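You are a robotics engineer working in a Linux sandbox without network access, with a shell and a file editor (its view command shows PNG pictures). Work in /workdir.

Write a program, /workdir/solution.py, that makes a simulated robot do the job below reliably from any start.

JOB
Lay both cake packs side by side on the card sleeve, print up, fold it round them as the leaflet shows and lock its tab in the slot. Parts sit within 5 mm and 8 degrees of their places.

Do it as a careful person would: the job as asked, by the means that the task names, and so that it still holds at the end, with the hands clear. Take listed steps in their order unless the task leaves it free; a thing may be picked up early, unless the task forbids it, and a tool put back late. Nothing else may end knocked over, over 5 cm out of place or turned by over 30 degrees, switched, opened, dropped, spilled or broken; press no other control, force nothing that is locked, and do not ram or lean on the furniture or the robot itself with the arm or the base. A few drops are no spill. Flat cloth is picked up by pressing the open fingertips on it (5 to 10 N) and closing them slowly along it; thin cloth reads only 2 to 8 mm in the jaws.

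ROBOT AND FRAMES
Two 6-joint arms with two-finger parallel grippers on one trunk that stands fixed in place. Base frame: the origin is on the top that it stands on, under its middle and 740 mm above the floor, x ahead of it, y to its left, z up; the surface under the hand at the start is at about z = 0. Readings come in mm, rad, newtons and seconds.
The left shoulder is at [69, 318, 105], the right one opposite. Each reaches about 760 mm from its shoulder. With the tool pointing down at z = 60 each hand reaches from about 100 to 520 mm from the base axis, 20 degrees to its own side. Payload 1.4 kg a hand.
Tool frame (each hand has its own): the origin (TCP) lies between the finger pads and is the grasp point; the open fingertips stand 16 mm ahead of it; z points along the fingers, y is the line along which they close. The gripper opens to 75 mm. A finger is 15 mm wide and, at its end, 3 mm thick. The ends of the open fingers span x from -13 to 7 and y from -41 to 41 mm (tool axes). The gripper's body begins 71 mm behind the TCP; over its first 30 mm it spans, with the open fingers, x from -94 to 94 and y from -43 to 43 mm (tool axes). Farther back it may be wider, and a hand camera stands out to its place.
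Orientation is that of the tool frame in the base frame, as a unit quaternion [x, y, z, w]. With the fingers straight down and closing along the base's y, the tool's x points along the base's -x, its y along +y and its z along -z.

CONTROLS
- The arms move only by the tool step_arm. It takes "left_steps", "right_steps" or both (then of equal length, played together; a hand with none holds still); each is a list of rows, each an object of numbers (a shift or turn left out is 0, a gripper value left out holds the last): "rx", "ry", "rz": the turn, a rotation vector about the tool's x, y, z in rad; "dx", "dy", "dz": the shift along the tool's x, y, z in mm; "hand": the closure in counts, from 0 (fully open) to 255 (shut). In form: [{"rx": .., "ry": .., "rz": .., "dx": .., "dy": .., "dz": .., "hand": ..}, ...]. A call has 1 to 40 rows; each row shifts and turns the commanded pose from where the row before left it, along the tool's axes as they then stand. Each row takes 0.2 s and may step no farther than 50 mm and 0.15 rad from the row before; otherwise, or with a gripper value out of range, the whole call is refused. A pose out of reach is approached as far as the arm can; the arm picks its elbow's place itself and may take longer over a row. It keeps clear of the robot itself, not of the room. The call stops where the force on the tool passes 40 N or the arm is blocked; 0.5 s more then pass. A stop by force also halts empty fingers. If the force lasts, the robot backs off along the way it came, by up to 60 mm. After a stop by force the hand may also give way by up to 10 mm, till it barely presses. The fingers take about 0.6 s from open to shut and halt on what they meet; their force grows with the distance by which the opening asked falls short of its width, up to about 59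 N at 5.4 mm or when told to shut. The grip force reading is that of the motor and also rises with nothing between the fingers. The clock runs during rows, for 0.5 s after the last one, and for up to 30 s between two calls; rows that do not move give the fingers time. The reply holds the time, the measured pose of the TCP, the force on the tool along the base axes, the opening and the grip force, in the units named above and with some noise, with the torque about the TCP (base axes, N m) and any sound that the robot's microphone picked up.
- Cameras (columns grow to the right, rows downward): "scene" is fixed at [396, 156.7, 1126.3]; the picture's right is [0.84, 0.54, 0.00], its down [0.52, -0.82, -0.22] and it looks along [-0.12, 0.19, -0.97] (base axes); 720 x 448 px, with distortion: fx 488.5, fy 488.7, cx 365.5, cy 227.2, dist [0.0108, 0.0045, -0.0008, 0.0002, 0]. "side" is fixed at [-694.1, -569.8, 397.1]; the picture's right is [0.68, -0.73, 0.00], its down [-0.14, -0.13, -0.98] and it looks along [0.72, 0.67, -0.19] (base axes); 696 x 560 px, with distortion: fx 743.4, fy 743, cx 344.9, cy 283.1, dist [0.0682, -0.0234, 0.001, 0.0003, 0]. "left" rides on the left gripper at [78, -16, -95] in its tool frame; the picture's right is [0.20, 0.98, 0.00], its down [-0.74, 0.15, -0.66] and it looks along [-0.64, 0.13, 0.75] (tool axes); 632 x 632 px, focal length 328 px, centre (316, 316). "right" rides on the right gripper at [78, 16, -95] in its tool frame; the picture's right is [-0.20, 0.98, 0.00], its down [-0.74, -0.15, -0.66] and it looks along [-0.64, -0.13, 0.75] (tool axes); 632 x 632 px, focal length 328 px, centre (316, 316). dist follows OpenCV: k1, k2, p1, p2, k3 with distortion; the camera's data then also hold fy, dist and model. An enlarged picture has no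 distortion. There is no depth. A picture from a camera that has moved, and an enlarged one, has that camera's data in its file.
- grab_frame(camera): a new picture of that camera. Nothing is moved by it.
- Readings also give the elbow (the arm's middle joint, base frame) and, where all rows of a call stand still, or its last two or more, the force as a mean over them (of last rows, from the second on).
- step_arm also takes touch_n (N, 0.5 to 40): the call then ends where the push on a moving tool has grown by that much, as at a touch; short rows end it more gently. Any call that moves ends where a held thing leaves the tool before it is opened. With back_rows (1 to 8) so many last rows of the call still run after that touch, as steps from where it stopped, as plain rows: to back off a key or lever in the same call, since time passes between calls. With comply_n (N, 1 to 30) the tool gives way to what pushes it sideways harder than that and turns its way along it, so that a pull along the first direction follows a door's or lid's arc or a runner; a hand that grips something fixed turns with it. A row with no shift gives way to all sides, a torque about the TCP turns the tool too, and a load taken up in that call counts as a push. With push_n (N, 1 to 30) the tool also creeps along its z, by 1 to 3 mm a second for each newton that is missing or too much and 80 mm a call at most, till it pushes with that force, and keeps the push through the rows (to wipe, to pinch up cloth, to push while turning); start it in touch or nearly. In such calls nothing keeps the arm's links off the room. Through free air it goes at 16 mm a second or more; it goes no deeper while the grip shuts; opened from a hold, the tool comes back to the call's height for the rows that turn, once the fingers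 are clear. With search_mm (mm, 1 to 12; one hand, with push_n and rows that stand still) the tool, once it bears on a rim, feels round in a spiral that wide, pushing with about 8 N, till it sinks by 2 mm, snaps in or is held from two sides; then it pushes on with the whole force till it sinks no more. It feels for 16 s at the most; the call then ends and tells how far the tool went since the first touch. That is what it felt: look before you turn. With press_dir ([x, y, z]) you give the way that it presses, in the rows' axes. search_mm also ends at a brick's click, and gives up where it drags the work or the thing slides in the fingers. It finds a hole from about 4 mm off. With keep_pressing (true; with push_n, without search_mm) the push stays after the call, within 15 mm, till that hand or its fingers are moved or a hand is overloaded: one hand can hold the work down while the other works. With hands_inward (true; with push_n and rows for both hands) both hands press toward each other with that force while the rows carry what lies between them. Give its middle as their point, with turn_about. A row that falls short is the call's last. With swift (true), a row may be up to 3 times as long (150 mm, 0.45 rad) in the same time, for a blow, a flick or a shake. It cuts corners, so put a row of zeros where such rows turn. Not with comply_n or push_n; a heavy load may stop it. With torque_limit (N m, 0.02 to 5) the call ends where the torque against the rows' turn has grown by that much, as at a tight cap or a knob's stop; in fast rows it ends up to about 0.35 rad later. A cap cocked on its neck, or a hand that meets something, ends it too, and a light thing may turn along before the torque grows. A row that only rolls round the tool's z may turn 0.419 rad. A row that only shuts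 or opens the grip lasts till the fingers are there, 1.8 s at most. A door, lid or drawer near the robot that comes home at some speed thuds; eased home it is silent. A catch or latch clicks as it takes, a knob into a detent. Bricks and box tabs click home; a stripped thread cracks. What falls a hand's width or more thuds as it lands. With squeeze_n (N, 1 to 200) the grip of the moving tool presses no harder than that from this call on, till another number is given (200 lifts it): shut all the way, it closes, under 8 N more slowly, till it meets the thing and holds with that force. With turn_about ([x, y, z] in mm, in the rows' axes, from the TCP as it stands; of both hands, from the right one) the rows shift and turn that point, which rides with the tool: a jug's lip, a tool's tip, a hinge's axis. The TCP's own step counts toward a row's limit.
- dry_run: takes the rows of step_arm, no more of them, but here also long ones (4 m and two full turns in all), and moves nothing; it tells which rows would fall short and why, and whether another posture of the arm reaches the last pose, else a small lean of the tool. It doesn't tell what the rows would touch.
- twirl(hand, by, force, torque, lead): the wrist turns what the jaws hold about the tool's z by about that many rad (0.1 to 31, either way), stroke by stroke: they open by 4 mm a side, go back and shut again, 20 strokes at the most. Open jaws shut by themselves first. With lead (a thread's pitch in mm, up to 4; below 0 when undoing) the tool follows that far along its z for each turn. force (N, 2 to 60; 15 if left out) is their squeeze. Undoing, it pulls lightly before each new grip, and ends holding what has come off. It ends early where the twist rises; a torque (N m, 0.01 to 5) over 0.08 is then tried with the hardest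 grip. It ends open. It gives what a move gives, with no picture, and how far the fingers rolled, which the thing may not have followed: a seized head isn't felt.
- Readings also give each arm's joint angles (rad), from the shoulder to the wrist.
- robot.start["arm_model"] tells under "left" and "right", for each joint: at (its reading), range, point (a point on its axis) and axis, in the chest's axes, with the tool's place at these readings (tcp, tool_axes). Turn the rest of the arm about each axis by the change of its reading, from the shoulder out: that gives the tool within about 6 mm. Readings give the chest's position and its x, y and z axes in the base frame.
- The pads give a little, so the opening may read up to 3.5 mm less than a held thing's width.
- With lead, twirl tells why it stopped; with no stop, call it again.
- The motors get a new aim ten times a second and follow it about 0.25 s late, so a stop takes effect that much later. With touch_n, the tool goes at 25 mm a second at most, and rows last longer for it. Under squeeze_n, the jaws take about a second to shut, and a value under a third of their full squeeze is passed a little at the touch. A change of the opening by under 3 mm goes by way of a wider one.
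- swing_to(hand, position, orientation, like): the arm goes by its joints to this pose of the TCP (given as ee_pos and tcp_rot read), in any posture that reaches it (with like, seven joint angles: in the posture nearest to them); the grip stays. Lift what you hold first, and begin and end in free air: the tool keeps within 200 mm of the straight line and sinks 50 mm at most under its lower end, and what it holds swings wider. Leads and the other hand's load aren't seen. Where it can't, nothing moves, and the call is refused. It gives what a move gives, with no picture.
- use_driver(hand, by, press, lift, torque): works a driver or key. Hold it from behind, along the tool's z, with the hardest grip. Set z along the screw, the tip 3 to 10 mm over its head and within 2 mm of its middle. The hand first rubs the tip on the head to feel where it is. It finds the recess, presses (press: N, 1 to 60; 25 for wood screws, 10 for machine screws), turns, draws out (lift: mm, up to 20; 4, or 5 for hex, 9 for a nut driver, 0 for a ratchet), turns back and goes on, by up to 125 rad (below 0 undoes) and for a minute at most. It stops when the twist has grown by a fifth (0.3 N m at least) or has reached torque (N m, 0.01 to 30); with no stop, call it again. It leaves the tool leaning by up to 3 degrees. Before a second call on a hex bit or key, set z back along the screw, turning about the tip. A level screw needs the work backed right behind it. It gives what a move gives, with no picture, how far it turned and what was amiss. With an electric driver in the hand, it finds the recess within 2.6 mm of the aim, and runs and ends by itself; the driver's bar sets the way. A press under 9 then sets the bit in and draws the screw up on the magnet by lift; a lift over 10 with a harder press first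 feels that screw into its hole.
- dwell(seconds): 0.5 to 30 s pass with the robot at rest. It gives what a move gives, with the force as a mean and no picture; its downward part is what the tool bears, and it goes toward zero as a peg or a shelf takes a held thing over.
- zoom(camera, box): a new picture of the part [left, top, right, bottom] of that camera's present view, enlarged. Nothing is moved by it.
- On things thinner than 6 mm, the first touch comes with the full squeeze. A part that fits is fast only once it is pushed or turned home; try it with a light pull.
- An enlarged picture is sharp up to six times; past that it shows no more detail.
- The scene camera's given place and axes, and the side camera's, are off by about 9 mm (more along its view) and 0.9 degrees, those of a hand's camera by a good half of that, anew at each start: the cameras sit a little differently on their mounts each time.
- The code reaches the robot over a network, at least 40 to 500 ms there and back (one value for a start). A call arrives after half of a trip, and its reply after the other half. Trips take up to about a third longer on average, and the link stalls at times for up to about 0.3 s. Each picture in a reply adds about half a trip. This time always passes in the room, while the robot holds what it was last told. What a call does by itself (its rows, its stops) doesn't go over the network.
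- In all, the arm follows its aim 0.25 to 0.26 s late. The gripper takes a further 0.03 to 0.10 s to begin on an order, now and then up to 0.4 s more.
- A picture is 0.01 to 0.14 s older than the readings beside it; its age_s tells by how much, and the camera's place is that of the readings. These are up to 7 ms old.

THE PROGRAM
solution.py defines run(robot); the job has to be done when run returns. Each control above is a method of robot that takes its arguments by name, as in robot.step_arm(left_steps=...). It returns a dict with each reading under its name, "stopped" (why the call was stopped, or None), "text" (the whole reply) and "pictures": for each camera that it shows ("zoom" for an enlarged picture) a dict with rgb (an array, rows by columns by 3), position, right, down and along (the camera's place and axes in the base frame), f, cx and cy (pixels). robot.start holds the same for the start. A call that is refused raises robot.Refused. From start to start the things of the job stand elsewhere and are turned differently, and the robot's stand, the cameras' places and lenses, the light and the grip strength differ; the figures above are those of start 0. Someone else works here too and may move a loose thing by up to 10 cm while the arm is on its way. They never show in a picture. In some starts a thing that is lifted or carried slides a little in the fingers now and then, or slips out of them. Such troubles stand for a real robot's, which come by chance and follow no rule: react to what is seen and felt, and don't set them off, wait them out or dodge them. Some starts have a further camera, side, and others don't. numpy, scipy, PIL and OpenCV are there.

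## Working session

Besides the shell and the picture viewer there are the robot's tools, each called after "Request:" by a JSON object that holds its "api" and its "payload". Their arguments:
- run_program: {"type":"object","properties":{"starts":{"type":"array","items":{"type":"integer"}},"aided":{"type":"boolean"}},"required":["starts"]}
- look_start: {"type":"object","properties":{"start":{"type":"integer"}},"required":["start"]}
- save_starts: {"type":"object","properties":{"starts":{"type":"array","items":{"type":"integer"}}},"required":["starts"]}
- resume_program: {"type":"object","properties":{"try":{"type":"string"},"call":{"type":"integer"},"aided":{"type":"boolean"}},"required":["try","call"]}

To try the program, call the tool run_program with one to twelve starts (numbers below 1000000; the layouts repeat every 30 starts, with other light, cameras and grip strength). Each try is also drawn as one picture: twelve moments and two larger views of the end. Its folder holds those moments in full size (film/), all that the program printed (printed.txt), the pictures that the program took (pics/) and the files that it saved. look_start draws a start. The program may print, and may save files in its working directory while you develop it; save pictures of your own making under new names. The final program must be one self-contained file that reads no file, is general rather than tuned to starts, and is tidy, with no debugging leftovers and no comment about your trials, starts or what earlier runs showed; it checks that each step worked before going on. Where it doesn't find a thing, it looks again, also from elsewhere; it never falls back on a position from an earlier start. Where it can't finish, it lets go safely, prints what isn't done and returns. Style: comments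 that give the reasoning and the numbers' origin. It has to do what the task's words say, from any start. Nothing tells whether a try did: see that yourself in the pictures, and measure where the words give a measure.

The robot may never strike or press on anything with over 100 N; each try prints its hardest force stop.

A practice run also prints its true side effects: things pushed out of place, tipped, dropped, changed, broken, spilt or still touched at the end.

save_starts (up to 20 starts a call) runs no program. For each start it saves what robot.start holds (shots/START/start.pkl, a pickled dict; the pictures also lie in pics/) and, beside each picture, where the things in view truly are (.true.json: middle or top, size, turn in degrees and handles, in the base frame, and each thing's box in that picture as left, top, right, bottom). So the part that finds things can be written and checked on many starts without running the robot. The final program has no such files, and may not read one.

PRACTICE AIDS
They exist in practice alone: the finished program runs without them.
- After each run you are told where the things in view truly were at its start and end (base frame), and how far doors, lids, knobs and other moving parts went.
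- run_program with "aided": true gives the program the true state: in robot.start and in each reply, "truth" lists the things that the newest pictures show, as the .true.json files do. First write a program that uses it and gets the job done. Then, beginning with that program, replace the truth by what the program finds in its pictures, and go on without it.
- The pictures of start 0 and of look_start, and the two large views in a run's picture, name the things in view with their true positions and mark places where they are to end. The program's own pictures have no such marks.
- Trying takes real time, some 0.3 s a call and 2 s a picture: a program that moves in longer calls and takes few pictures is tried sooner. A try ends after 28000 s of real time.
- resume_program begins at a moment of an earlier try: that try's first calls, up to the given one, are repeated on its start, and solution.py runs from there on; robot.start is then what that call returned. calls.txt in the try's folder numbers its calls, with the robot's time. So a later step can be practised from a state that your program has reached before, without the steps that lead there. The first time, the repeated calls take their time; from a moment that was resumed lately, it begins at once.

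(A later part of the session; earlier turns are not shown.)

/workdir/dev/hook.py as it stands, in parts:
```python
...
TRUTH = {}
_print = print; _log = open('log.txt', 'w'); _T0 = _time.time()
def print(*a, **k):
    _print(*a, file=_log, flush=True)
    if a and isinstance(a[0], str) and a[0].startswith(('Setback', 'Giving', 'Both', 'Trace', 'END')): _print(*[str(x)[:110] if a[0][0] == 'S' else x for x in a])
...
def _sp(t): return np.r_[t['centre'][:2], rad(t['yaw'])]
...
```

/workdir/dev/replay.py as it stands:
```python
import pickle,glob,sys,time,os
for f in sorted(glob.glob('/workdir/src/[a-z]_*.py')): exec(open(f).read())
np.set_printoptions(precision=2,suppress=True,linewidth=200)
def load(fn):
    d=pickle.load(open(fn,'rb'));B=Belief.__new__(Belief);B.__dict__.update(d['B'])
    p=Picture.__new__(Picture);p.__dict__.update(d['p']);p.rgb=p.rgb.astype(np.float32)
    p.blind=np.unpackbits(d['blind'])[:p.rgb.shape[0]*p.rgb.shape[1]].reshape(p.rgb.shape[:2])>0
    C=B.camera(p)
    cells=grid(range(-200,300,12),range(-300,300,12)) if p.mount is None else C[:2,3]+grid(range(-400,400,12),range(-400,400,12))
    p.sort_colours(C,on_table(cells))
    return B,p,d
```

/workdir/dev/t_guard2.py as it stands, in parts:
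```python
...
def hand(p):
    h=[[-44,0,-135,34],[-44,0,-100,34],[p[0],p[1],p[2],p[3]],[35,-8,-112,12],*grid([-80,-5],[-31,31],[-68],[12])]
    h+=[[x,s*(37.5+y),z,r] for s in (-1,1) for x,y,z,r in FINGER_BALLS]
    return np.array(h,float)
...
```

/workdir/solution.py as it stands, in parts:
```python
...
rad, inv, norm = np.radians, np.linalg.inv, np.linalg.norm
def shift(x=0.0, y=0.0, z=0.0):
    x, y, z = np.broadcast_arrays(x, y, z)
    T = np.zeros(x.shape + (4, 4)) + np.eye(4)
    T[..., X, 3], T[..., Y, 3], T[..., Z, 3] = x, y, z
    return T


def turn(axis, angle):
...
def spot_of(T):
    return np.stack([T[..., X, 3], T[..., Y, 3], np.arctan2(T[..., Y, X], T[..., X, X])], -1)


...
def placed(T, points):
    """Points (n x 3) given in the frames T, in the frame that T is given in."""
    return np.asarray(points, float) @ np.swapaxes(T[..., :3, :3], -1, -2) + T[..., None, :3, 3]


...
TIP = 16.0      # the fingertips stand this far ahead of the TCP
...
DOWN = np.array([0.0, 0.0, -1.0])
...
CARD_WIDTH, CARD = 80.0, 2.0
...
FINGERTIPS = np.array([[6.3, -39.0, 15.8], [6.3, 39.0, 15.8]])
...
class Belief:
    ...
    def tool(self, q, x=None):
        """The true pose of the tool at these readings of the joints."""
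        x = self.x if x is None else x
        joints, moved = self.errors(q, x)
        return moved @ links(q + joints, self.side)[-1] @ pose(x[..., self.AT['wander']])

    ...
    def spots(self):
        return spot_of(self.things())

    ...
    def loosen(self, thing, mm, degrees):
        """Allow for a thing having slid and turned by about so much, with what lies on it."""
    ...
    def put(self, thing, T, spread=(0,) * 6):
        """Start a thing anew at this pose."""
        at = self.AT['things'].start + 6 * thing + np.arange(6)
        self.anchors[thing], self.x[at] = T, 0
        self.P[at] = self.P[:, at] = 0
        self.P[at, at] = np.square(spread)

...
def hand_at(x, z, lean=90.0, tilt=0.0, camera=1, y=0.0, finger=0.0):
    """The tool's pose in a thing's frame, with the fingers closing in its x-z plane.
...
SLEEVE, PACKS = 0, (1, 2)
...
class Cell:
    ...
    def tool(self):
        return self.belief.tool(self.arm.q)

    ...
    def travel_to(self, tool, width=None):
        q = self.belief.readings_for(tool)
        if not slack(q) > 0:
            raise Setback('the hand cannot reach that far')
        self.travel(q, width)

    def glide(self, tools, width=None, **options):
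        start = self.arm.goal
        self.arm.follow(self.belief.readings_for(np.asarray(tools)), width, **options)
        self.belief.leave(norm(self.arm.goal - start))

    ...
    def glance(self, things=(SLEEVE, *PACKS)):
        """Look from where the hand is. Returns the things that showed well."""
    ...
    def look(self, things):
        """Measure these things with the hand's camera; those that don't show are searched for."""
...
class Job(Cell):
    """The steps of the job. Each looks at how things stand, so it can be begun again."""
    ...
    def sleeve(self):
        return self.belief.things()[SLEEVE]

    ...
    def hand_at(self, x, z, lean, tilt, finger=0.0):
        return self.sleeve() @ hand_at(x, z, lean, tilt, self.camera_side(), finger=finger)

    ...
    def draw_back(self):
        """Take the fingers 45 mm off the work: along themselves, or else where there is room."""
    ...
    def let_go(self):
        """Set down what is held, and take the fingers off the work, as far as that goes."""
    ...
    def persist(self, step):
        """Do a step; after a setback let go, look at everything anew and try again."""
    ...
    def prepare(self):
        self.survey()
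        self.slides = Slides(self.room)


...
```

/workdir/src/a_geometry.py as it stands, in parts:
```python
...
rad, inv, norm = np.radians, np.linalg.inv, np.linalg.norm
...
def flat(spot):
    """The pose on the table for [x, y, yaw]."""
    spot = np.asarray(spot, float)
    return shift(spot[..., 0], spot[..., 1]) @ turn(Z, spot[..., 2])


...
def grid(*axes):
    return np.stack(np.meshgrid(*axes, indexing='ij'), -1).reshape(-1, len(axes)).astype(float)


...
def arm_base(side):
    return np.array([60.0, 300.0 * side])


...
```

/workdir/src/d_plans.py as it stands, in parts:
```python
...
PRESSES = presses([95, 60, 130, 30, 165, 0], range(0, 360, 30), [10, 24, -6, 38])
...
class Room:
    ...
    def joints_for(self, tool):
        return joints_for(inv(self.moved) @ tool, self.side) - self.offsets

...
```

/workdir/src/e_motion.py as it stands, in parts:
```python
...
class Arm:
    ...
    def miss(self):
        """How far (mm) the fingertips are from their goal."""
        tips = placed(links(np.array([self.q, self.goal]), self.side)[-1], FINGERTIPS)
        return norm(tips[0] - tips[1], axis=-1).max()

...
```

View /workdir/view/m.png

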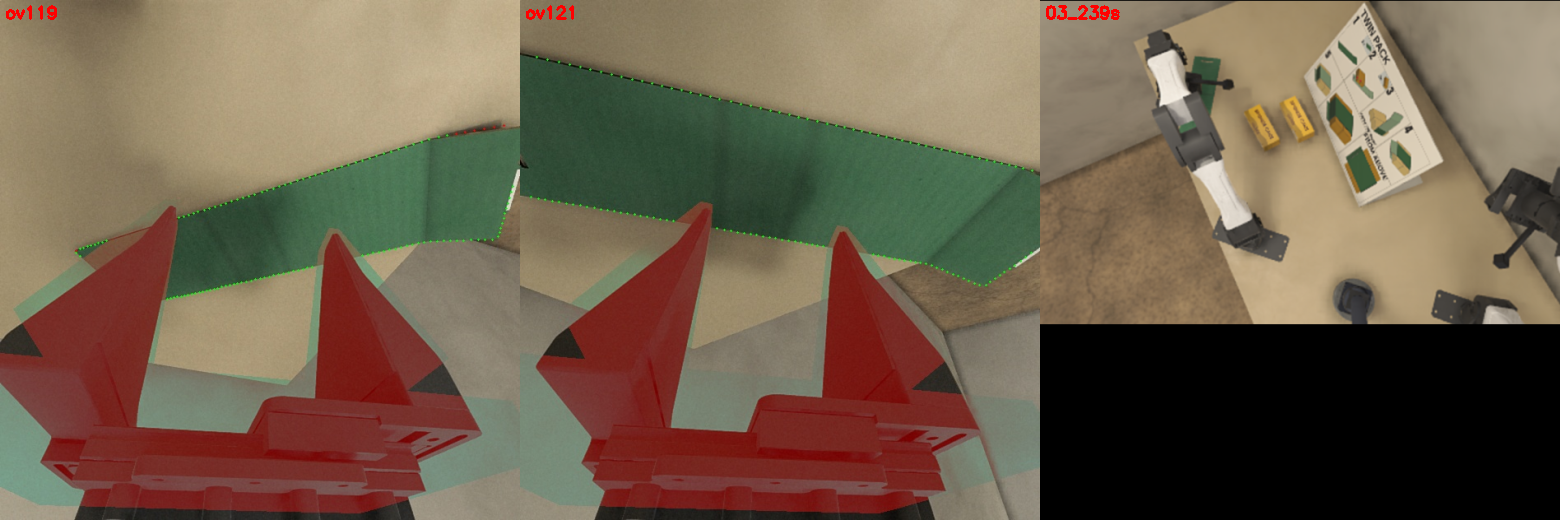

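```bash
cd /workdir; cat > dev/t_strokes.py <<'EOF'
exec(open('/workdir/dev/replay.py').read())
import re
np.set_printoptions(precision=0,suppress=True,linewidth=200)
W=grid([10, 24, -6, 38],[95, 60, 130, 30, 165, 0], range(0, 360, 30))
for d in sorted(glob.glob('/workdir/runs/04[2-9]_*')) if len(sys.argv)<2 else sys.argv[1:]:
    k=0
    for l in open(d+'/log.txt'):
        m=re.match(r'(\d+) dbg stroke \[(.*?)\] read \[(.*?)\] true \[(.*?)\] N(\d+) way(\d+) B\[(.*?)\] A\[(.*?)\] w(\S+) miss(\S+) F\[(.*?)\] T\[(.*?)\]',l)
        if not m: continue
        k+=1
        if k>7: break
        c,r,t=[np.array(m[i].split(),float) for i in (2,3,4)]; w=int(m[6]); P=PRESSES[w]
        mv=lambda s:flat(s*[1,1,np.pi/180])
        a=(inv(P)@mv(r)@P)[:3,3]; b=(inv(P)@mv(t)@P)[:3,3]
        T=np.array(m[12].split(),float); xy=(flat(T*[1,1,np.pi/180])@P)[:2,3]; side=np.sign(xy[1]); rr=norm(xy-arm_base(side))
        q=joints_for(flat(T*[1,1,np.pi/180])@P,side)
        print(d[-8:],m[1],'N',m[5],'tilt,x,yaw',W[w],'hand(tool xy)',a[:2],'%.0f'%r[2],'card',b[:2],'%.0f'%t[2],'r %.0f'%rr,'roll %.0f'%np.degrees(q[5]),'miss',m[10],'Fz',m[11].split(',')[2])
EOF
python3 dev/t_strokes.py
```

```text
2_start0 36 N 12 tilt,x,yaw [10. 95. 90.] hand(tool xy) [-121.    9.] 24 card [-118.    9.] 22 r 248 roll 54 miss 3.4 Fz  9.9
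2_start0 46 N 12 tilt,x,yaw [10. 95.  0.] hand(tool xy) [-43.  66.] 21 card [-42.  60.] 19 r 317 roll -19 miss 8.5 Fz  6.6
2_start1 38 N 12 tilt,x,yaw [ 10.   0. 150.] hand(tool xy) [ 84. 128.] 3 card [66. 99.] -0 r 246 roll -85 miss 2.8 Fz  8.8
2_start1 49 N 12 tilt,x,yaw [ 10.  95. 150.] hand(tool xy) [ 78. 134.] 2 card [ 70. 117.] 3 r 280 roll -87 miss 4.7 Fz  6.9
2_start1 61 N 12 tilt,x,yaw [ 10.  95. 180.] hand(tool xy) [  3. 143.] -17 card [  6. 124.] -10 r 389 roll -78 miss 2.1 Fz  8.5
2_start1 74 N 12 tilt,x,yaw [10. 95.  0.] hand(tool xy) [-37. -43.] -33 card [-28. -34.] -15 r 419 roll 79 miss 4.2 Fz  8.4
2_start1 86 N 12 tilt,x,yaw [10. 95.  0.] hand(tool xy) [-45.   6.] -34 card [-17.  15.] -13 r 408 roll 63 miss 4.9 Fz  10.7
2_start1 95 N 12 tilt,x,yaw [10. 95.  0.] hand(tool xy) [-50.  18.] -34 card [-38.  19.] -21 r 408 roll 37 miss 4.3 Fz  10.5
2_start1 104 N 12 tilt,x,yaw [10. 95.  0.] hand(tool xy) [-60.  12.] -34 card [-47.  14.] -22 r 442 roll 9 miss 1.4 Fz  10.2
_start10 47 N 12 tilt,x,yaw [ 10.  95. 120.] hand(tool xy) [145.  77.] 1 card [142.  72.] 2 r 230 roll -87 miss 8.0 Fz  5.1
_start10 56 N 12 tilt,x,yaw [ 10.  95. 150.] hand(tool xy) [ 33. 143.] -21 card [ 35. 132.] -18 r 339 roll -93 miss 3.4 Fz  9.7
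_start10 65 N 12 tilt,x,yaw [ 10.  95. 180.] hand(tool xy) [21. 73.] -35 card [21. 67.] -27 r 392 roll -97 miss 9.0 Fz  8.4
_start10 77 N 12 tilt,x,yaw [10. 95.  0.] hand(tool xy) [-88.  -4.] -34 card [-82.  -4.] -23 r 414 roll 46 miss 5.2 Fz  10.0
_start10 86 N 12 tilt,x,yaw [10. 95.  0.] hand(tool xy) [-46.  25.] -34 card [-41.  26.] -25 r 425 roll 15 miss 3.9 Fz  9.2
_start10 95 N 12 tilt,x,yaw [10. 95.  0.] hand(tool xy) [-11.   4.] -11 card [-6.  1.] -4 r 431 roll 11 miss 2.4 Fz  8.9
_start10 104 N 12 tilt,x,yaw [10. 95.  0.] hand(tool xy) [-3.  4.] -6 card [-1.  2.] -5 r 430 roll 6 miss 4.9 Fz  9.5
_start11 32 N 12 tilt,x,yaw [ 10.  60. 240.] hand(tool xy) [-107.    2.] -34 card [-92.   2.] -23 r 215 roll 8 miss 9.0 Fz  7.9
_start11 41 N 12 tilt,x,yaw [ 10.  95. 150.] hand(tool xy) [17. 63.] -34 card [18. 56.] -26 r 243 roll -106 miss 2.3 Fz  11.9
_start11 51 N 12 tilt,x,yaw [10. 95.  0.] hand(tool xy) [ -7. -57.] -34 card [-16. -55.] -11 r 294 roll 83 miss 3.5 Fz  10.8
_start11 60 N 12 tilt,x,yaw [10. 95.  0.] hand(tool xy) [-10. -44.] -33 card [-17. -44.] -14 r 338 roll 66 miss 6.6 Fz  11.5
_start11 69 N 12 tilt,x,yaw [10. 95.  0.] hand(tool xy) [-22. -57.] -34 card [-24. -53.] -23 r 396 roll 44 miss 3.2 Fz  10.3
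_start11 79 N 12 tilt,x,yaw [10. 95.  0.] hand(tool xy) [-14.  -9.] -33 card [-4. -6.] -2 r 403 roll 42 miss 7.8 Fz  8.4
_start11 88 N 12 tilt,x,yaw [10. 95.  0.] hand(tool xy) [5. 3.] -31 card [-2. -1.] -2 r 404 roll 39 miss 13.1 Fz  12.4
_start12 56 N 12 tilt,x,yaw [ 10.   0. 150.] hand(tool xy) [118.  65.] 19 card [96. 50.] 9 r 225 roll -88 miss 3.4 Fz  8.1
_start12 66 N 12 tilt,x,yaw [ 10.  95. 270.] hand(tool xy) [-130.   64.] -17 card [-129.   59.] -17 r 236 roll -5 miss 11.9 Fz  7.7
_start12 76 N 12 tilt,x,yaw [10. 95.  0.] hand(tool xy) [-53.  -9.] -34 card [-49.  -8.] -20 r 254 roll 51 miss 5.9 Fz  6.6
_start12 85 N 12 tilt,x,yaw [10. 95.  0.] hand(tool xy) [-74. -61.] -33 card [-76. -57.] -15 r 348 roll 33 miss 10.6 Fz  9.8
_start12 94 N 12 tilt,x,yaw [10. 95.  0.] hand(tool xy) [ 9. 16.] -34 card [-5.  9.] -4 r 345 roll 27 miss 11.0 Fz  8.4
_start12 103 N 12 tilt,x,yaw [10. 95.  0.] hand(tool xy) [7. 7.] -31 card [3. 2.] -6 r 342 roll 21 miss 5.8 Fz  8.8
_start12 115 N 12 tilt,x,yaw [10. 95.  0.] hand(tool xy) [-18.  11.] -35 card [-21.   9.] -10 r 358 roll 9 miss 5.7 Fz  5.8
2_start4 37 N 12 tilt,x,yaw [10. 30.  0.] hand(tool xy) [  6. -24.] -34 card [  3. -15.] -9 r 196 roll 97 miss 6.2 Fz  7.3
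2_start4 46 N 12 tilt,x,yaw [10. 30.  0.] hand(tool xy) [ -2. -15.] -34 card [ 0. -4.] -3 r 200 roll 93 miss 4.8 Fz  7.8
2_start4 55 N 12 tilt,x,yaw [ 10.  60. 330.] hand(tool xy) [-36. -10.] -34 card [-23.  -3.] -10 r 182 roll 48 miss 6.7 Fz  8.0
2_start4 65 N 12 tilt,x,yaw [10. 30.  0.] hand(tool xy) [11. -7.] -33 card [ 3. -4.] -8 r 216 roll 72 miss 7.2 Fz  10.8
2_start4 74 N 12 tilt,x,yaw [10. 30.  0.] hand(tool xy) [ 5. -2.] -35 card [-1. -4.] -10 r 220 roll 63 miss 10.9 Fz  9.2
2_start4 84 N 12 tilt,x,yaw [10. 95.  0.] hand(tool xy) [-70.   3.] -35 card [-62.   4.] -21 r 201 roll 19 miss 1.2 Fz  8.1
2_start4 93 N 12 tilt,x,yaw [10. 95.  0.] hand(tool xy) [-41.  62.] -14 card [-37.  56.] -5 r 227 roll -1 miss 3.2 Fz  7.6
2_start6 46 N 12 tilt,x,yaw [ -6.   0. 270.] hand(tool xy) [-71.  25.] 28 card [-59.  19.] 19 r 192 roll 28 miss 7.7 Fz  10.6
2_start6 56 N 12 tilt,x,yaw [ 10.   0. 120.] hand(tool xy) [126.  -6.] 34 card [105.  -3.] 22 r 252 roll -112 miss 8.4 Fz  5.9
2_start6 65 N 12 tilt,x,yaw [ 10.  95. 120.] hand(tool xy) [85. 54.] 33 card [79. 50.] 32 r 254 roll -78 miss 6.2 Fz  9.7
2_start6 74 N 12 tilt,x,yaw [ 10.  95. 120.] hand(tool xy) [136.  86.] -1 card [135.  79.] 5 r 344 roll -99 miss 7.5 Fz  8.2
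2_start6 83 N 12 tilt,x,yaw [ 10.  95. 180.] hand(tool xy) [ -6. 112.] -34 card [ -0. 104.] -24 r 418 roll -74 miss 5.2 Fz  9.2
2_start6 93 N 12 tilt,x,yaw [10. 95.  0.] hand(tool xy) [-32. -16.] -35 card [-25. -13.] -20 r 426 roll 79 miss 4.1 Fz  9.5
2_start6 104 N 12 tilt,x,yaw [10. 95.  0.] hand(tool xy) [-29.  15.] -34 card [-18.  17.] -18 r 414 roll 58 miss 4.4 Fz  9.9
2_start7 37 N 12 tilt,x,yaw [ 10.   0. 270.] hand(tool xy) [-42.  88.] 35 card [-38.  77.] 24 r 165 roll 33 miss 6.4 Fz  12.1
2_start7 46 N 12 tilt,x,yaw [ 10.  30. 270.] hand(tool xy) [-140.  -24.] -7 card [-133.  -26.] -13 r 269 roll 13 miss 7.4 Fz  9.1
2_start7 55 N 12 tilt,x,yaw [10. 95.  0.] hand(tool xy) [ 15. -78.] -29 card [  7. -70.] -11 r 278 roll 92 miss 8.2 Fz  6.8
2_start7 64 N 12 tilt,x,yaw [10. 95.  0.] hand(tool xy) [  4. -44.] -33 card [ -5. -41.] -11 r 319 roll 79 miss 8.3 Fz  9.6
2_start7 73 N 12 tilt,x,yaw [10. 95.  0.] hand(tool xy) [-19. -43.] -33 card [-24. -41.] -9 r 364 roll 67 miss 8.8 Fz  8.0
2_start7 84 N 12 tilt,x,yaw [10. 95.  0.] hand(tool xy) [-11. -47.] -35 card [-26. -46.] -7 r 416 roll 59 miss 9.8 Fz  8.3
2_start7 95 N 12 tilt,x,yaw [10. 95.  0.] hand(tool xy) [ 15. -14.] -33 card [  2. -13.] -11 r 426 roll 49 miss 15.6 Fz  9.2
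2_start8 36 N 12 tilt,x,yaw [ -6. 130. 210.] hand(tool xy) [-53. 138.] 2 card [-54. 124.] 6 r 138 roll 28 miss 17.7 Fz  10.3
2_start8 45 N 12 tilt,x,yaw [ 10.  30. 150.] hand(tool xy) [ -7. 131.] -28 card [  2. 108.] -18 r 250 roll -88 miss 2.8 Fz  11.6
2_start8 54 N 12 tilt,x,yaw [ 10.  95. 180.] hand(tool xy) [ 1. 96.] -35 card [ 6. 84.] -23 r 262 roll -85 miss 4.0 Fz  10.5
2_start8 65 N 12 tilt,x,yaw [10. 95.  0.] hand(tool xy) [ -2. -70.] -34 card [-12. -64.] -12 r 326 roll 74 miss 2.2 Fz  10.6
2_start8 76 N 12 tilt,x,yaw [10. 95.  0.] hand(tool xy) [-25. -42.] -32 card [-31. -39.] -11 r 370 roll 60 miss 5.0 Fz  8.8
2_start8 85 N 12 tilt,x,yaw [10. 95.  0.] hand(tool xy) [7. 3.] -34 card [-4.  1.] -8 r 370 roll 51 miss 12.7 Fz  10.9
2_start8 97 N 12 tilt,x,yaw [10. 95.  0.] hand(tool xy) [ -7. -15.] -35 card [-20. -14.] -5 r 395 roll 44 miss 16.8 Fz  9.9
2_start9 54 N 12 tilt,x,yaw [10. 95. 30.] hand(tool xy) [-148.   16.] -5 card [-140.   15.] -1 r 261 roll 20 miss 3.2 Fz  9.0
2_start9 63 N 12 tilt,x,yaw [10. 95.  0.] hand(tool xy) [-79.  73.] 0 card [-74.  67.] 3 r 351 roll -14 miss 4.7 Fz  10.7
```

```bash
cd /workdir; grep -h "dbg.*stroke" runs/039_*/log.txt runs/04[01]_*/log.txt | cut -c1-150 | head -50; grep -n "def presses" -A8 bak/src_1530/d_plans.py; grep -n "PRESS" bak/src_1530/*.py | head
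```

```text
35 dbg stroke [128.7 -26.6  24. ] read [131.7 -29.3  23.4] true [120.3 -34.6  24. ] B[118.1  -0.7   2.6] A[192.9  -1.2   3. ] w74.8 miss6.1 F[-0.6, -2
45 dbg stroke [ 79.2 -68.5  20.3] read [ 84.3 -68.3  20. ] true [ 69.9 -53.3  13. ] B[57.1  1.2  1.3] A[132.1   1.    1.9] w75.0 miss5.8 F[-2.5, -4.4,
57 dbg stroke [  3.6 -16.7   6.2] read [  4.3 -20.1   5.4] true [  3.  -17.8   4. ] B[57.7  0.4  1.2] A[132.7   0.7   1.7] w75.0 miss5.4 F[-2.7, -2.5,
37 dbg stroke [-14.9   3.2  -2.9] read [-14.1   2.8  -1.9] true [-10.9   2.6  -1. ] B[116.2   1.1   4.4] A[191.1   1.3   3.7] w74.9 miss3.3 F[1.7, -3.
46 dbg stroke [-67.3  81.2 -34.4] read [-67.5  83.9 -33.6] true [-66.8  72.2 -20. ] B[-31.5  -0.5   5.4] A[43.4 -0.2  4.5] w74.9 miss3.1 F[-3.0, -3.7,
56 dbg stroke [-45.4  79.1 -35.4] read [-46.5  81.2 -34.8] true [-52.5  60.2 -24. ] B[57.5 -0.3  5.1] A[132.4  -0.2   4.4] w74.9 miss2.7 F[-1.1, -4.0,
69 dbg stroke [-10.9  27.  -35.4] read [-15.6  25.7 -34.4] true [-30.9 -13.8 -14. ] B[56.5 -0.9  6.1] A[131.4  -0.8   4.4] w74.9 miss4.7 F[-2.1, -4.3,
78 dbg stroke [-40.1  46.9 -34.1] read [-41.7  43.8 -32.7] true [-46.9  23.3 -23. ] B[58.7 -1.   4.5] A[133.6  -0.6   4.6] w74.9 miss1.8 F[-4.3, -3.2,
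88 dbg stroke [-39.   22.5 -34.3] read [-36.1  27.8 -33.2] true [-43.7   5.7 -22. ] B[58.2 -2.2  4.2] A[133.1  -2.    4.2] w74.9 miss9.4 F[0.3, -0.9, 
100 dbg stroke [  5.2  43.9 -34.3] read [ 11.8  51.8 -33.2] true [ -3.5  16.6 -13. ] B[58.   1.2  2.7] A[132.9   0.8   3.2] w74.9 miss13.8 F[-1.3, -2.
112 dbg stroke [  2.5  29.  -21.6] read [  2.3  31.1 -20.2] true [-1.6  5.9 -4. ] B[57.2 -1.6  2.5] A[132.1  -1.4   2.6] w74.9 miss5.6 F[-3.0, -2.6, 1
124 dbg stroke [  2.   24.1 -17.9] read [  2.3  33.4 -16.7] true [-0.7  5.3 -3. ] B[57.8 -2.8  2.5] A[132.7  -2.6   2.1] w74.9 miss12.6 F[-2.8, -3.9, 
133 dbg stroke [  0.6  19.6 -14.1] read [  0.6  29.  -13.2] true [-0.2  2.2 -2. ] B[59.9 -0.7  2.1] A[134.8  -0.2   1.5] w74.9 miss12.1 F[-1.0, -2.4, 
145 dbg stroke [  0.3  16.8 -12.3] read [ -0.9  19.6 -11.1] true [-1.4  7.5 -5. ] B[55.5 -1.5  2. ] A[130.4  -1.9   1.6] w74.9 miss6.0 F[0.0, 0.7, 9.2
157 dbg stroke [ 1.2  9.  -7.8] read [ 4.8  6.9 -6.8] true [ 3.4  5.3 -5. ] B[57.5 -1.2  1.5] A[132.3  -1.7   2.1] w74.9 miss3.7 F[-0.2, -1.6, 8.6] T[
33 dbg stroke [-102.    34.7  -25.7] read [-103.4   40.8  -25.3] true [-98.1  33.8 -16. ] B[-33.3   0.4   1.7] A[41.6  0.2  1.4] w74.9 miss6.5 F[-2.7,
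42 dbg stroke [-24.   26.1 -35.5] read [-29.2  22.8 -35.5] true [-36.6   6.3 -22. ] B[57.8  0.1  1.3] A[132.7   1.    1.4] w74.9 miss6.2 F[0.9, -1.6, 
55 dbg stroke [  5.7   6.7 -35.2] read [  3.4   3.1 -35. ] true [ -3.   -7.5 -20. ] B[58.6 -0.4  1.9] A[133.5  -0.7   2.5] w74.9 miss4.4 F[0.0, -3.6, 
65 dbg stroke [ 16.9  13.7 -34.1] read [ 15.6   6.5 -33.1] true [  9.4  -4.2 -19. ] B[58.8 -0.3  1.5] A[133.7   0.    2.3] w74.9 miss6.3 F[-2.0, -3.5,
75 dbg stroke [  8.5   3.5 -34.9] read [  6.9  -3.4 -34.6] true [ -0.4 -15.6 -20. ] B[57.8  1.1  1.7] A[132.7   0.7   2.1] w74.9 miss6.6 F[-2.0, -3.8,
84 dbg stroke [ 19.4 -15.2 -23.5] read [ 18.7 -20.8 -23.5] true [ 12.7 -26.9 -15. ] B[58.   0.1  1.3] A[132.9   0.6   1.8] w74.9 miss5.2 F[-4.2, -5.0,
93 dbg stroke [ -6.3   4.2 -10.9] read [-10.   -2.2 -10.3] true [-7.5 -4.9 -8. ] B[56.7  0.6  1. ] A[131.6   1.    0.7] w74.9 miss7.0 F[-4.1, -1.7, 7.
105 dbg stroke [ 0.9  8.7 -2.8] read [ 3.  18.3 -2.8] true [ 1.2 13.6 -2. ] B[58.7  0.5  0.8] A[133.6   0.6   0.7] w74.9 miss10.1 F[4.4, 0.9, 9.4] T[3
38 dbg stroke [-32.7 -27.3 -34.8] read [-37.3 -36.4 -34.4] true [-38.8 -44.6 -12. ] B[-33.7  -1.6   2.9] A[41.2 -1.3  3.5] w74.9 miss10.9 F[-0.2, -2.0
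48 dbg stroke [ 47.8  -6.5 -32.9] read [ 38.3 -22.1 -32.5] true [ 33.  -18.9 -13. ] B[-31.9  -3.    3.1] A[43.  -3.1  4. ] w74.9 miss19.0 F[1.9, -1.3,
57 dbg stroke [ 34.9   8.8 -17.4] read [ 31.4  -1.7 -16.9] true [25.6 -0.6 -8. ] B[-31.9  -0.8   3.1] A[43.  -0.8  3.8] w74.9 miss11.7 F[1.5, -1.8, 6.
66 dbg stroke [  8.2   9.9 -10. ] read [ 7.3  1.6 -9.4] true [ 5.7  3.5 -1. ] B[-31.7  -1.7   2.5] A[43.1 -2.4  3.5] w74.9 miss8.8 F[3.2, -1.7, 6.2] T
76 dbg stroke [ 0.9  4.8 -6.7] read [ 2.4  1.4 -6.6] true [ 2.2 -0.1 -1. ] B[-32.   -2.2   2.1] A[42.9 -2.3  2.9] w74.9 miss3.7 F[1.8, 1.3, 12.7] T[21
85 dbg stroke [-1.8  4.  -5.4] read [-1.9  0.1 -4.7] true [-1.7  1.  -1. ] B[-30.5  -1.9   2.1] A[44.4 -1.7  3. ] w74.9 miss4.3 F[2.3, -1.6, 10.0] T[2
95 dbg stroke [-0.8  3.3 -4.5] read [-0.3  0.1 -3.7] true [ 0. -0. -1.] B[-30.7  -2.6   2. ] A[44.2 -2.5  2.8] w74.9 miss3.6 F[2.3, -1.5, 8.5] T[211 2
104 dbg stroke [-0.6  2.6 -3.6] read [ 0.3  0.8 -2.9] true [-0.9  0.5 -1. ] B[-31.5  -0.6   2.2] A[43.4 -0.2  3. ] w74.9 miss2.3 F[3.4, -2.2, 8.5] T[2
113 dbg stroke [-0.6  1.8 -3. ] read [-0.6  0.5 -1.9] true [-0.  0.  0.] B[-31.8  -1.7   2. ] A[43.1 -1.5  2.7] w74.9 miss1.8 F[1.8, -1.3, 11.1] T[210
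123 dbg stroke [-0.5  1.6 -2.6] read [ 1.5  0.5 -1.5] true [ 0.9 -0.4 -1. ] B[-32.4  -2.2   2.2] A[42.5 -2.   2.9] w74.9 miss2.4 F[1.2, -3.3, 10.4] T[
133 dbg stroke [-1.6  1.7 -1.8] read [ 0.8  0.6 -1.1] true [ 1.3  0.5 -1. ] B[-30.9  -1.5   2. ] A[44.  -1.3  2.6] w74.9 miss2.5 F[2.6, -2.1, 8.2] T[2
143 dbg stroke [-2.9  1.1 -1. ] read [-0.   0.  -0.3] true [-0.  0. -1.] B[-30.5  -0.9   2.1] A[44.4 -0.5  2.8] w74.9 miss3.0 F[2.5, -2.1, 7.9] T[209 
153 dbg stroke [ 46.3  -4.6 -34. ] read [ 44.8  -6.9 -34.3] true [ 29.9 -34.4 -19. ] B[119.5  -0.2   2.2] A[194.4  -0.4   3.6] w74.9 miss3.7 F[-4.9, -
162 dbg stroke [ 86.5 -17.5 -33.3] read [ 86.7 -21.4 -33.6] true [ 78.3 -26.5 -25. ] B[57.1 -0.8  2.8] A[131.9  -1.3   3.9] w74.9 miss4.3 F[-3.1, -3.0
173 dbg stroke [  63.9 -101.2   23.2] read [  67.3 -107.3   22.1] true [ 63.  -91.5  16. ] B[59.  -0.8  3.3] A[133.9  -0.8   3.3] w74.9 miss9.0 F[-1.7
182 dbg stroke [-17.1 -60.2  23.7] read [-17.  -65.5  22.9] true [-18.6 -50.8  16. ] B[56.8 -0.5  2.6] A[131.7  -1.2   2.5] w74.9 miss7.0 F[-2.0, 1.1,
192 dbg stroke [-2.6 -8.4  7.3] read [-6.2 -8.8  5.9] true [-3.3 -6.5  5. ] B[58.3 -0.6  2.5] A[133.2  -0.1   2.2] w74.9 miss4.8 F[0.9, 1.6, 11.1] T[4
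38 dbg stroke [-49.7  36.7 -35.2] read [-47.2  41.8 -35.1] true [-46.3  24.1 -18. ] B[-32.6  -1.    3.5] A[42.4 -1.2  3.2] w75.0 miss5.7 F[-2.8, 2.8, 
47 dbg stroke [-19.4  57.9 -34. ] read [-16.5  62.5 -34.3] true [-17.8  46.4 -17. ] B[-31.1  -1.3   3.4] A[43.9 -1.4  2.9] w75.0 miss5.6 F[0.4, 3.2, 8
57 dbg stroke [-28.9  75.  -35. ] read [-30.6  74.2 -34.7] true [-29.5  56.8 -20. ] B[-31.7  -3.    2.9] A[43.3 -2.8  2.4] w75.0 miss2.3 F[-0.5, 5.0, 
67 dbg stroke [-52.8 107.1 -34.2] read [-55.3 109.4 -34.2] true [-51.4  88.3 -24. ] B[-31.6  -1.6   3.8] A[43.4 -1.8  2.8] w75.0 miss2.9 F[3.0, 2.0, 1
79 dbg stroke [-90.6 108.7 -30.2] read [-95.3 106.1 -30.2] true [-82.   83.1 -20. ] B[-30.3  -0.5   4.6] A[44.7 -1.   3.5] w75.0 miss6.1 F[1.8, 3.4, 9
90 dbg stroke [-99.8  72.3 -28.8] read [-106.7   71.2  -27.9] true [-99.2  54.7 -23. ] B[57.9 -2.8  4.3] A[132.9  -2.8   3.1] w75.0 miss6.8 F[-0.6, 3.
102 dbg stroke [-38.4  52.4 -35.2] read [-46.1  49.6 -34.7] true [-43.1  37.1 -28. ] B[57.7  0.3  3.9] A[132.7   0.2   2.8] w75.0 miss7.8 F[0.8, 1.5, 
112 dbg stroke [-29.7  32.3 -33.7] read [-35.8  29.8 -33.2] true [-31.9  24.6 -29. ] B[57.3  2.1  3.1] A[132.2   2.1   2.1] w74.9 miss6.2 F[0.2, 3.0, 
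124 dbg stroke [ -9.3   9.1 -12.5] read [-12.7  12.2 -11.3] true [ -9.6  10.6 -10. ] B[57.5  1.9  2.3] A[132.5   1.8   1.5] w75.0 miss6.5 F[1.9, 2.2, 
35 dbg stroke [-117.4  -62.    19.7] read [-123.4  -56.7   19.9] true [-101.9  -42.6   14. ] B[-31.2   2.1   2.2] A[43.8  2.1  1.9] w75.0 miss8.6 F[-0
bak/src_1530/d_plans.py:64:PRESSES = np.array([hand_at(x, CARD, 90, tilt, camera)
bak/src_1530/d_plans.py:214:        for press in PRESSES:
bak/src_1530/g_job.py:60:        tools = flat(spots)[:, None] @ PRESSES
bak/src_1530/g_job.py:65:                           * (1 - 0.015 * np.arange(len(PRESSES))))
bak/src_1530/g_job.py:66:        press, moves = PRESSES[choice], moves[room[:, choice] > -3]grep: runs/04[01]_*/log.txt: No such file or directory
```

```bash
cd /workdir; cat dev/build.sh; grep -h "travel miss" runs/042_start7/log.txt | sed -n '5,14p' | cut -c1-170
cat > dev/x_rot.py <<'EOF'

def spin(job, deg, N, width, bias=0, dither=0, x=95, yaw=0, shunt=0):
    press = shift(x) @ turn(Z, rad(yaw)) @ hand_at(0, CARD, 90, 10)
    job.travel_to(shift(z=30) @ job.sleeve() @ press, width); job.glance()
    start = job.sleeve(); t0 = flat(_sp(TRUTH['card sleeve']))
    pressed = job.press(start @ press, N)
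    a = np.linspace(0, 1, 17); 
    moves = shift(x + shunt * np.sin(np.pi * a) ** 2) @ turn(Z, rad(deg) * a) @ shift(-x)
    lean = rad(bias + dither * np.array([0, 1, 0, -1] * 5)[:17])
    tools = start @ moves @ inv(start) @ pressed @ shift(z=TIP) @ turn(X, lean) @ shift(z=-TIP)
    ways = np.gradient(placed(start @ moves @ inv(start) @ pressed, FINGERTIPS), axis=0)
    pushes = DOWN + 0.4 * (ways / (norm(ways, axis=-1, keepdims=True) + 0.01)).mean(-2)
    job.glide(tools, force=N * pushes)
    end = job.tool()
    job.belief.put(SLEEVE, flat(spot_of(start @ moves[8]))); job.belief.loosen(SLEEVE, 20, 12)
    job.draw_back(); job.look([SLEEVE])
    t1 = flat(_sp(TRUTH['card sleeve'])); card = inv(t0) @ t1
    hand = inv(start) @ end @ inv(pressed) @ start
    tips = placed(press, [[0, -width / 2, TIP], [0, width / 2, TIP]])
    slip = norm((placed(hand, tips) - placed(card, tips))[:, :2], axis=-1)
    _print(f'X deg{deg} N{N} w{width} bias{bias} dither{dither} x{x} yaw{yaw} shunt{shunt}: card {np.degrees(spot_of(card)[2]):.0f} slip(-y,+y) {slip.round()}')

def _run(robot):
    job = Job(robot); job.prepare(); n = [0]
    class Done(Exception): pass
    st = job.stroke
    def stroke(path):
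        if norm(spot_of(flat(path[0]) @ shift(95))[:2] - spot_of(flat(path[-1]) @ shift(95))[:2]) < 35: raise Done
        st(path)
    job.stroke = stroke
    try: job.persist(Job.bring_sleeve)
    except Done: pass
    yaw0 = job.belief.spots()[0][2] - rad(12)
    for kw in [dict(N=12, width=62), dict(N=12, width=75), dict(N=20, width=75), dict(N=20, width=62), dict(N=12, width=62, bias=1.5), dict(N=12, width=62, bias=-1.5),
               dict(N=12, width=75, dither=2.5), dict(N=12, width=75, shunt=40), dict(N=20, width=66, x=82, yaw=90)]:
        for deg in (-25, 25):
            try: spin(job, deg, **kw)
            except Setback as e: _print('X', kw, deg, e); job.let_go(); job.look([0])
EOF
dev/build.sh dev/hook.py dev/x_rot.py; tail -3 solution.py
```

```text
#!/bin/bash
# usage: build.sh [dev files...]
cd /workdir; cat src/[a-z]_*.py "$@" > solution.py; python3 -m py_compile solution.py && wc -l solution.py
9 travel miss 1.4 lag [ 7.2  4.5 -3.6  3.8 -1.6  7.5] head [ 1  1 -1  1 -1  1] err [8.6 1.5 0.8 2.8 4.  5.5]
12 travel miss 1.5 lag [-2.2  0.4  0.6 -3.7 -3.4 -5.1] head [-1  1 -1 -1 -1 -1] err [ 0.9 -5.   4.5  1.5  0.9 -5.3]
18 travel miss 1.1 lag [ 6.   0.3  0.4 -0.8 10.  10.9] head [ 1  1 -1  1  1  1] err [ 5.4 -4.5  2.9 -2.   7.8  7.6]
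32 travel miss 1.1 lag [ 0.1 -4.9  5.9  3.1 -2.9 11.5] head [-1 -1  1  1 -1  1] err [ 2.8 -3.8  1.9  2.6  1.1  6.7]
39 travel miss 1.3 lag [ 9.5  2.8 -1.3  0.2 -3.9  7.3] head [ 1  1 -1  1 -1  1] err [ 7.9  0.9  0.7 -1.8 -0.   1.4]
41 travel miss 2.4 lag [12.2 -3.3 10.8 -7.7  9.   9.4] head [-1 -1  1 -1  1 -1] err [14.1 -0.7  6.3 -3.2  4.2 11.8]
48 travel miss 1.7 lag [11.3 -6.6  6.9  4.1 -2.8 11.9] head [ 1 -1  1  1 -1  1] err [ 8.4 -4.3  1.4  2.7  1.   5.8]
50 travel miss 1.0 lag [ 0.6 -1.7  5.6 -1.2  4.4  8. ] head [-1  1  1 -1  1  1] err [-0.9 -4.1 -0.1  4.  -1.4  1.3]
57 travel miss 1.9 lag [ 2.9 -8.   5.9 -0.7 -4.5  1.9] head [ 1 -1  1  1 -1  1] err [-1.2 -5.8 -0.  -2.1 -0.8 -5. ]
59 travel miss 0.7 lag [-1.2  0.8  8.6 -4.4  2.   8.9] head [-1  1  1 -1  1  1] err [-2.6 -1.7  2.9 -0.3 -3.5  2.5]
2150 solution.py
        for deg in (-25, 25):
            try: spin(job, deg, **kw)
            except Setback as e: _print('X', kw, deg, e); job.let_go(); job.look([0])
```

Request:
{"api": "run_program", "payload": {"starts": [7,11], "aided": true}}

```text
start 7: the program ran to its end; ended at 44 s after 10 calls; force stops 0; side effects: none; picture: runs/043_start7/film.png
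truly, at the start (base frame, mm): card sleeve middle [228.0, 298.0, 1.0], turned -139.0 degrees; cake pack middle [355.0, 376.0, 20.0], turned -132.0 degrees; cake pack middle [304.0, 477.0, 20.0], turned 171.0 degrees; card sleeve side wall middle [166.0, 244.0, 1.0], turned to -0.0 degrees (shut 90.0, open 0.0); card sleeve top panel middle [109.0, 194.0, 1.0], turned to -0.0 degrees (shut 90.0, open 0.0); twin pack leaflet middle [455.0, 112.0, 133.0], turned -140.0 degrees; card sleeve tab wall middle [54.0, 146.0, 8.0], turned to 20.0 degrees (shut 90.0, open 0.0)
truly, at the end (base frame, mm): card sleeve middle [228.0, 298.0, 1.0], turned -139.0 degrees; cake pack middle [355.0, 376.0, 20.0], turned -132.0 degrees; cake pack middle [304.0, 477.0, 20.0], turned 171.0 degrees; card sleeve side wall middle [166.0, 244.0, 1.0], turned to -0.0 degrees (shut 90.0, open 0.0); card sleeve top panel middle [109.0, 194.0, 1.0], turned to -0.0 degrees (shut 90.0, open 0.0); card sleeve tab wall middle [54.0, 146.0, 8.0], turned to 20.0 degrees (shut 90.0, open 0.0); twin pack leaflet middle [455.0, 112.0, 133.0], turned -140.0 degrees
truly, parts that move: card sleeve side wall turns from 90 (shut) to 0 (open) degrees: -0 at the start, -0 to -0 on the way, -0 at the end; card sleeve top panel turns from 90 (shut) to 0 (open) degrees: -0 at the start, -0 to -0 on the way, -0 at the end; card sleeve tab wall turns from 90 (shut) to 0 (open) degrees: 20 at the start, 20 to 20 on the way, 20 at the end
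Traceback (most recent call last):
  File "solution.py", line 2109, in run
    else: _run(robot)
          ~~~~^^^^^^^
  File "solution.py", line 2143, in _run
    try: job.persist(Job.bring_sleeve)
         ~~~~~~~~~~~^^^^^^^^^^^^^^^^^^
  File "solution.py", line 1938, in persist
    return step(self)
  File "solution.py", line 2086, in g
    if name in ('bring_sleeve', 'lay_packs', 'snug_packs', 'lock', 'tuck_in'): checkpoint(c, name)
                                                                               ~~~~~~~~~~^^^^^^^^^
  File "solution.py", line 2079, in checkpoint
    with gzip.open(f'ck{c.robot.n:03d}_{name}.pkl', 'wb', compresslevel=1) as f: Pk(f).dump(c)
                                                                                 ~~~~~~~~~~^^^
AttributeError: Can't get local object '_run.<locals>.stroke'

END 10 calls 63s T[ 228  298 -139] f[0, 0, 20] P(-147.0,24.5,20/7) P(-174.8,-85.2,20/130) | B[ 226  307 -139] f[ 0  0 19] P(-175.0,-85.1,20/129) P(-147.4,24.7,20/7)

start 11: the program ran to its end; ended at 32 s after 10 calls; force stops 0; side effects: none; picture: runs/043_start11/film.png
truly, at the start (base frame, mm): card sleeve middle [201.0, 391.0, 1.0], turned -87.0 degrees; cake pack middle [434.0, 418.0, 20.0], turned 125.0 degrees; cake pack middle [571.0, 410.0, 20.0], turned -53.0 degrees; card sleeve side wall middle [205.0, 309.0, 1.0], turned to -0.0 degrees (shut 90.0, open 0.0); twin pack leaflet middle [324.0, 27.0, 133.0], turned -130.0 degrees; card sleeve top panel middle [209.0, 233.0, 1.0], turned to -0.0 degrees (shut 90.0, open 0.0); card sleeve tab wall middle [212.0, 160.0, 8.0], turned to 20.0 degrees (shut 90.0, open 0.0)
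truly, at the end (base frame, mm): card sleeve middle [201.0, 391.0, 1.0], turned -87.0 degrees; cake pack middle [434.0, 418.0, 20.0], turned 125.0 degrees; cake pack middle [571.0, 410.0, 20.0], turned -53.0 degrees; card sleeve top panel middle [209.0, 233.0, 1.0], turned to -0.0 degrees (shut 90.0, open 0.0); card sleeve tab wall middle [212.0, 160.0, 8.0], turned to 20.0 degrees (shut 90.0, open 0.0); card sleeve side wall middle [205.0, 309.0, 1.0], turned to -0.0 degrees (shut 90.0, open 0.0); twin pack leaflet middle [324.0, 27.0, 133.0], turned -130.0 degrees
truly, parts that move: card sleeve side wall turns from 90 (shut) to 0 (open) degrees: -0 at the start, -0 to -0 on the way, -0 at the end; card sleeve top panel turns from 90 (shut) to 0 (open) degrees: -0 at the start, -0 to -0 on the way, -0 at the end; card sleeve tab wall turns from 90 (shut) to 0 (open) degrees: 20 at the start, 20 to 20 on the way, 20 at the end
Traceback (most recent call last):
  File "solution.py", line 2109, in run
    else: _run(robot)
          ~~~~^^^^^^^
  File "solution.py", line 2143, in _run
    try: job.persist(Job.bring_sleeve)
         ~~~~~~~~~~~^^^^^^^^^^^^^^^^^^
  File "solution.py", line 1938, in persist
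    return step(self)
  File "solution.py", line 2086, in g
    if name in ('bring_sleeve', 'lay_packs', 'snug_packs', 'lock', 'tuck_in'): checkpoint(c, name)
                                                                               ~~~~~~~~~~^^^^^^^^^
  File "solution.py", line 2079, in checkpoint
    with gzip.open(f'ck{c.robot.n:03d}_{name}.pkl', 'wb', compresslevel=1) as f: Pk(f).dump(c)
                                                                                 ~~~~~~~~~~^^^
AttributeError: Can't get local object '_run.<locals>.stroke'

END 10 calls 51s T[201 391 -87] f[0, 0, 20] P(-14.8,234.1,20/32) P(0.4,370.5,20/34) | B[204 390 -87] f[ 0  0 19] P(-2.1,369.9,20/34) P(-16.6,233.2,20/33)
```

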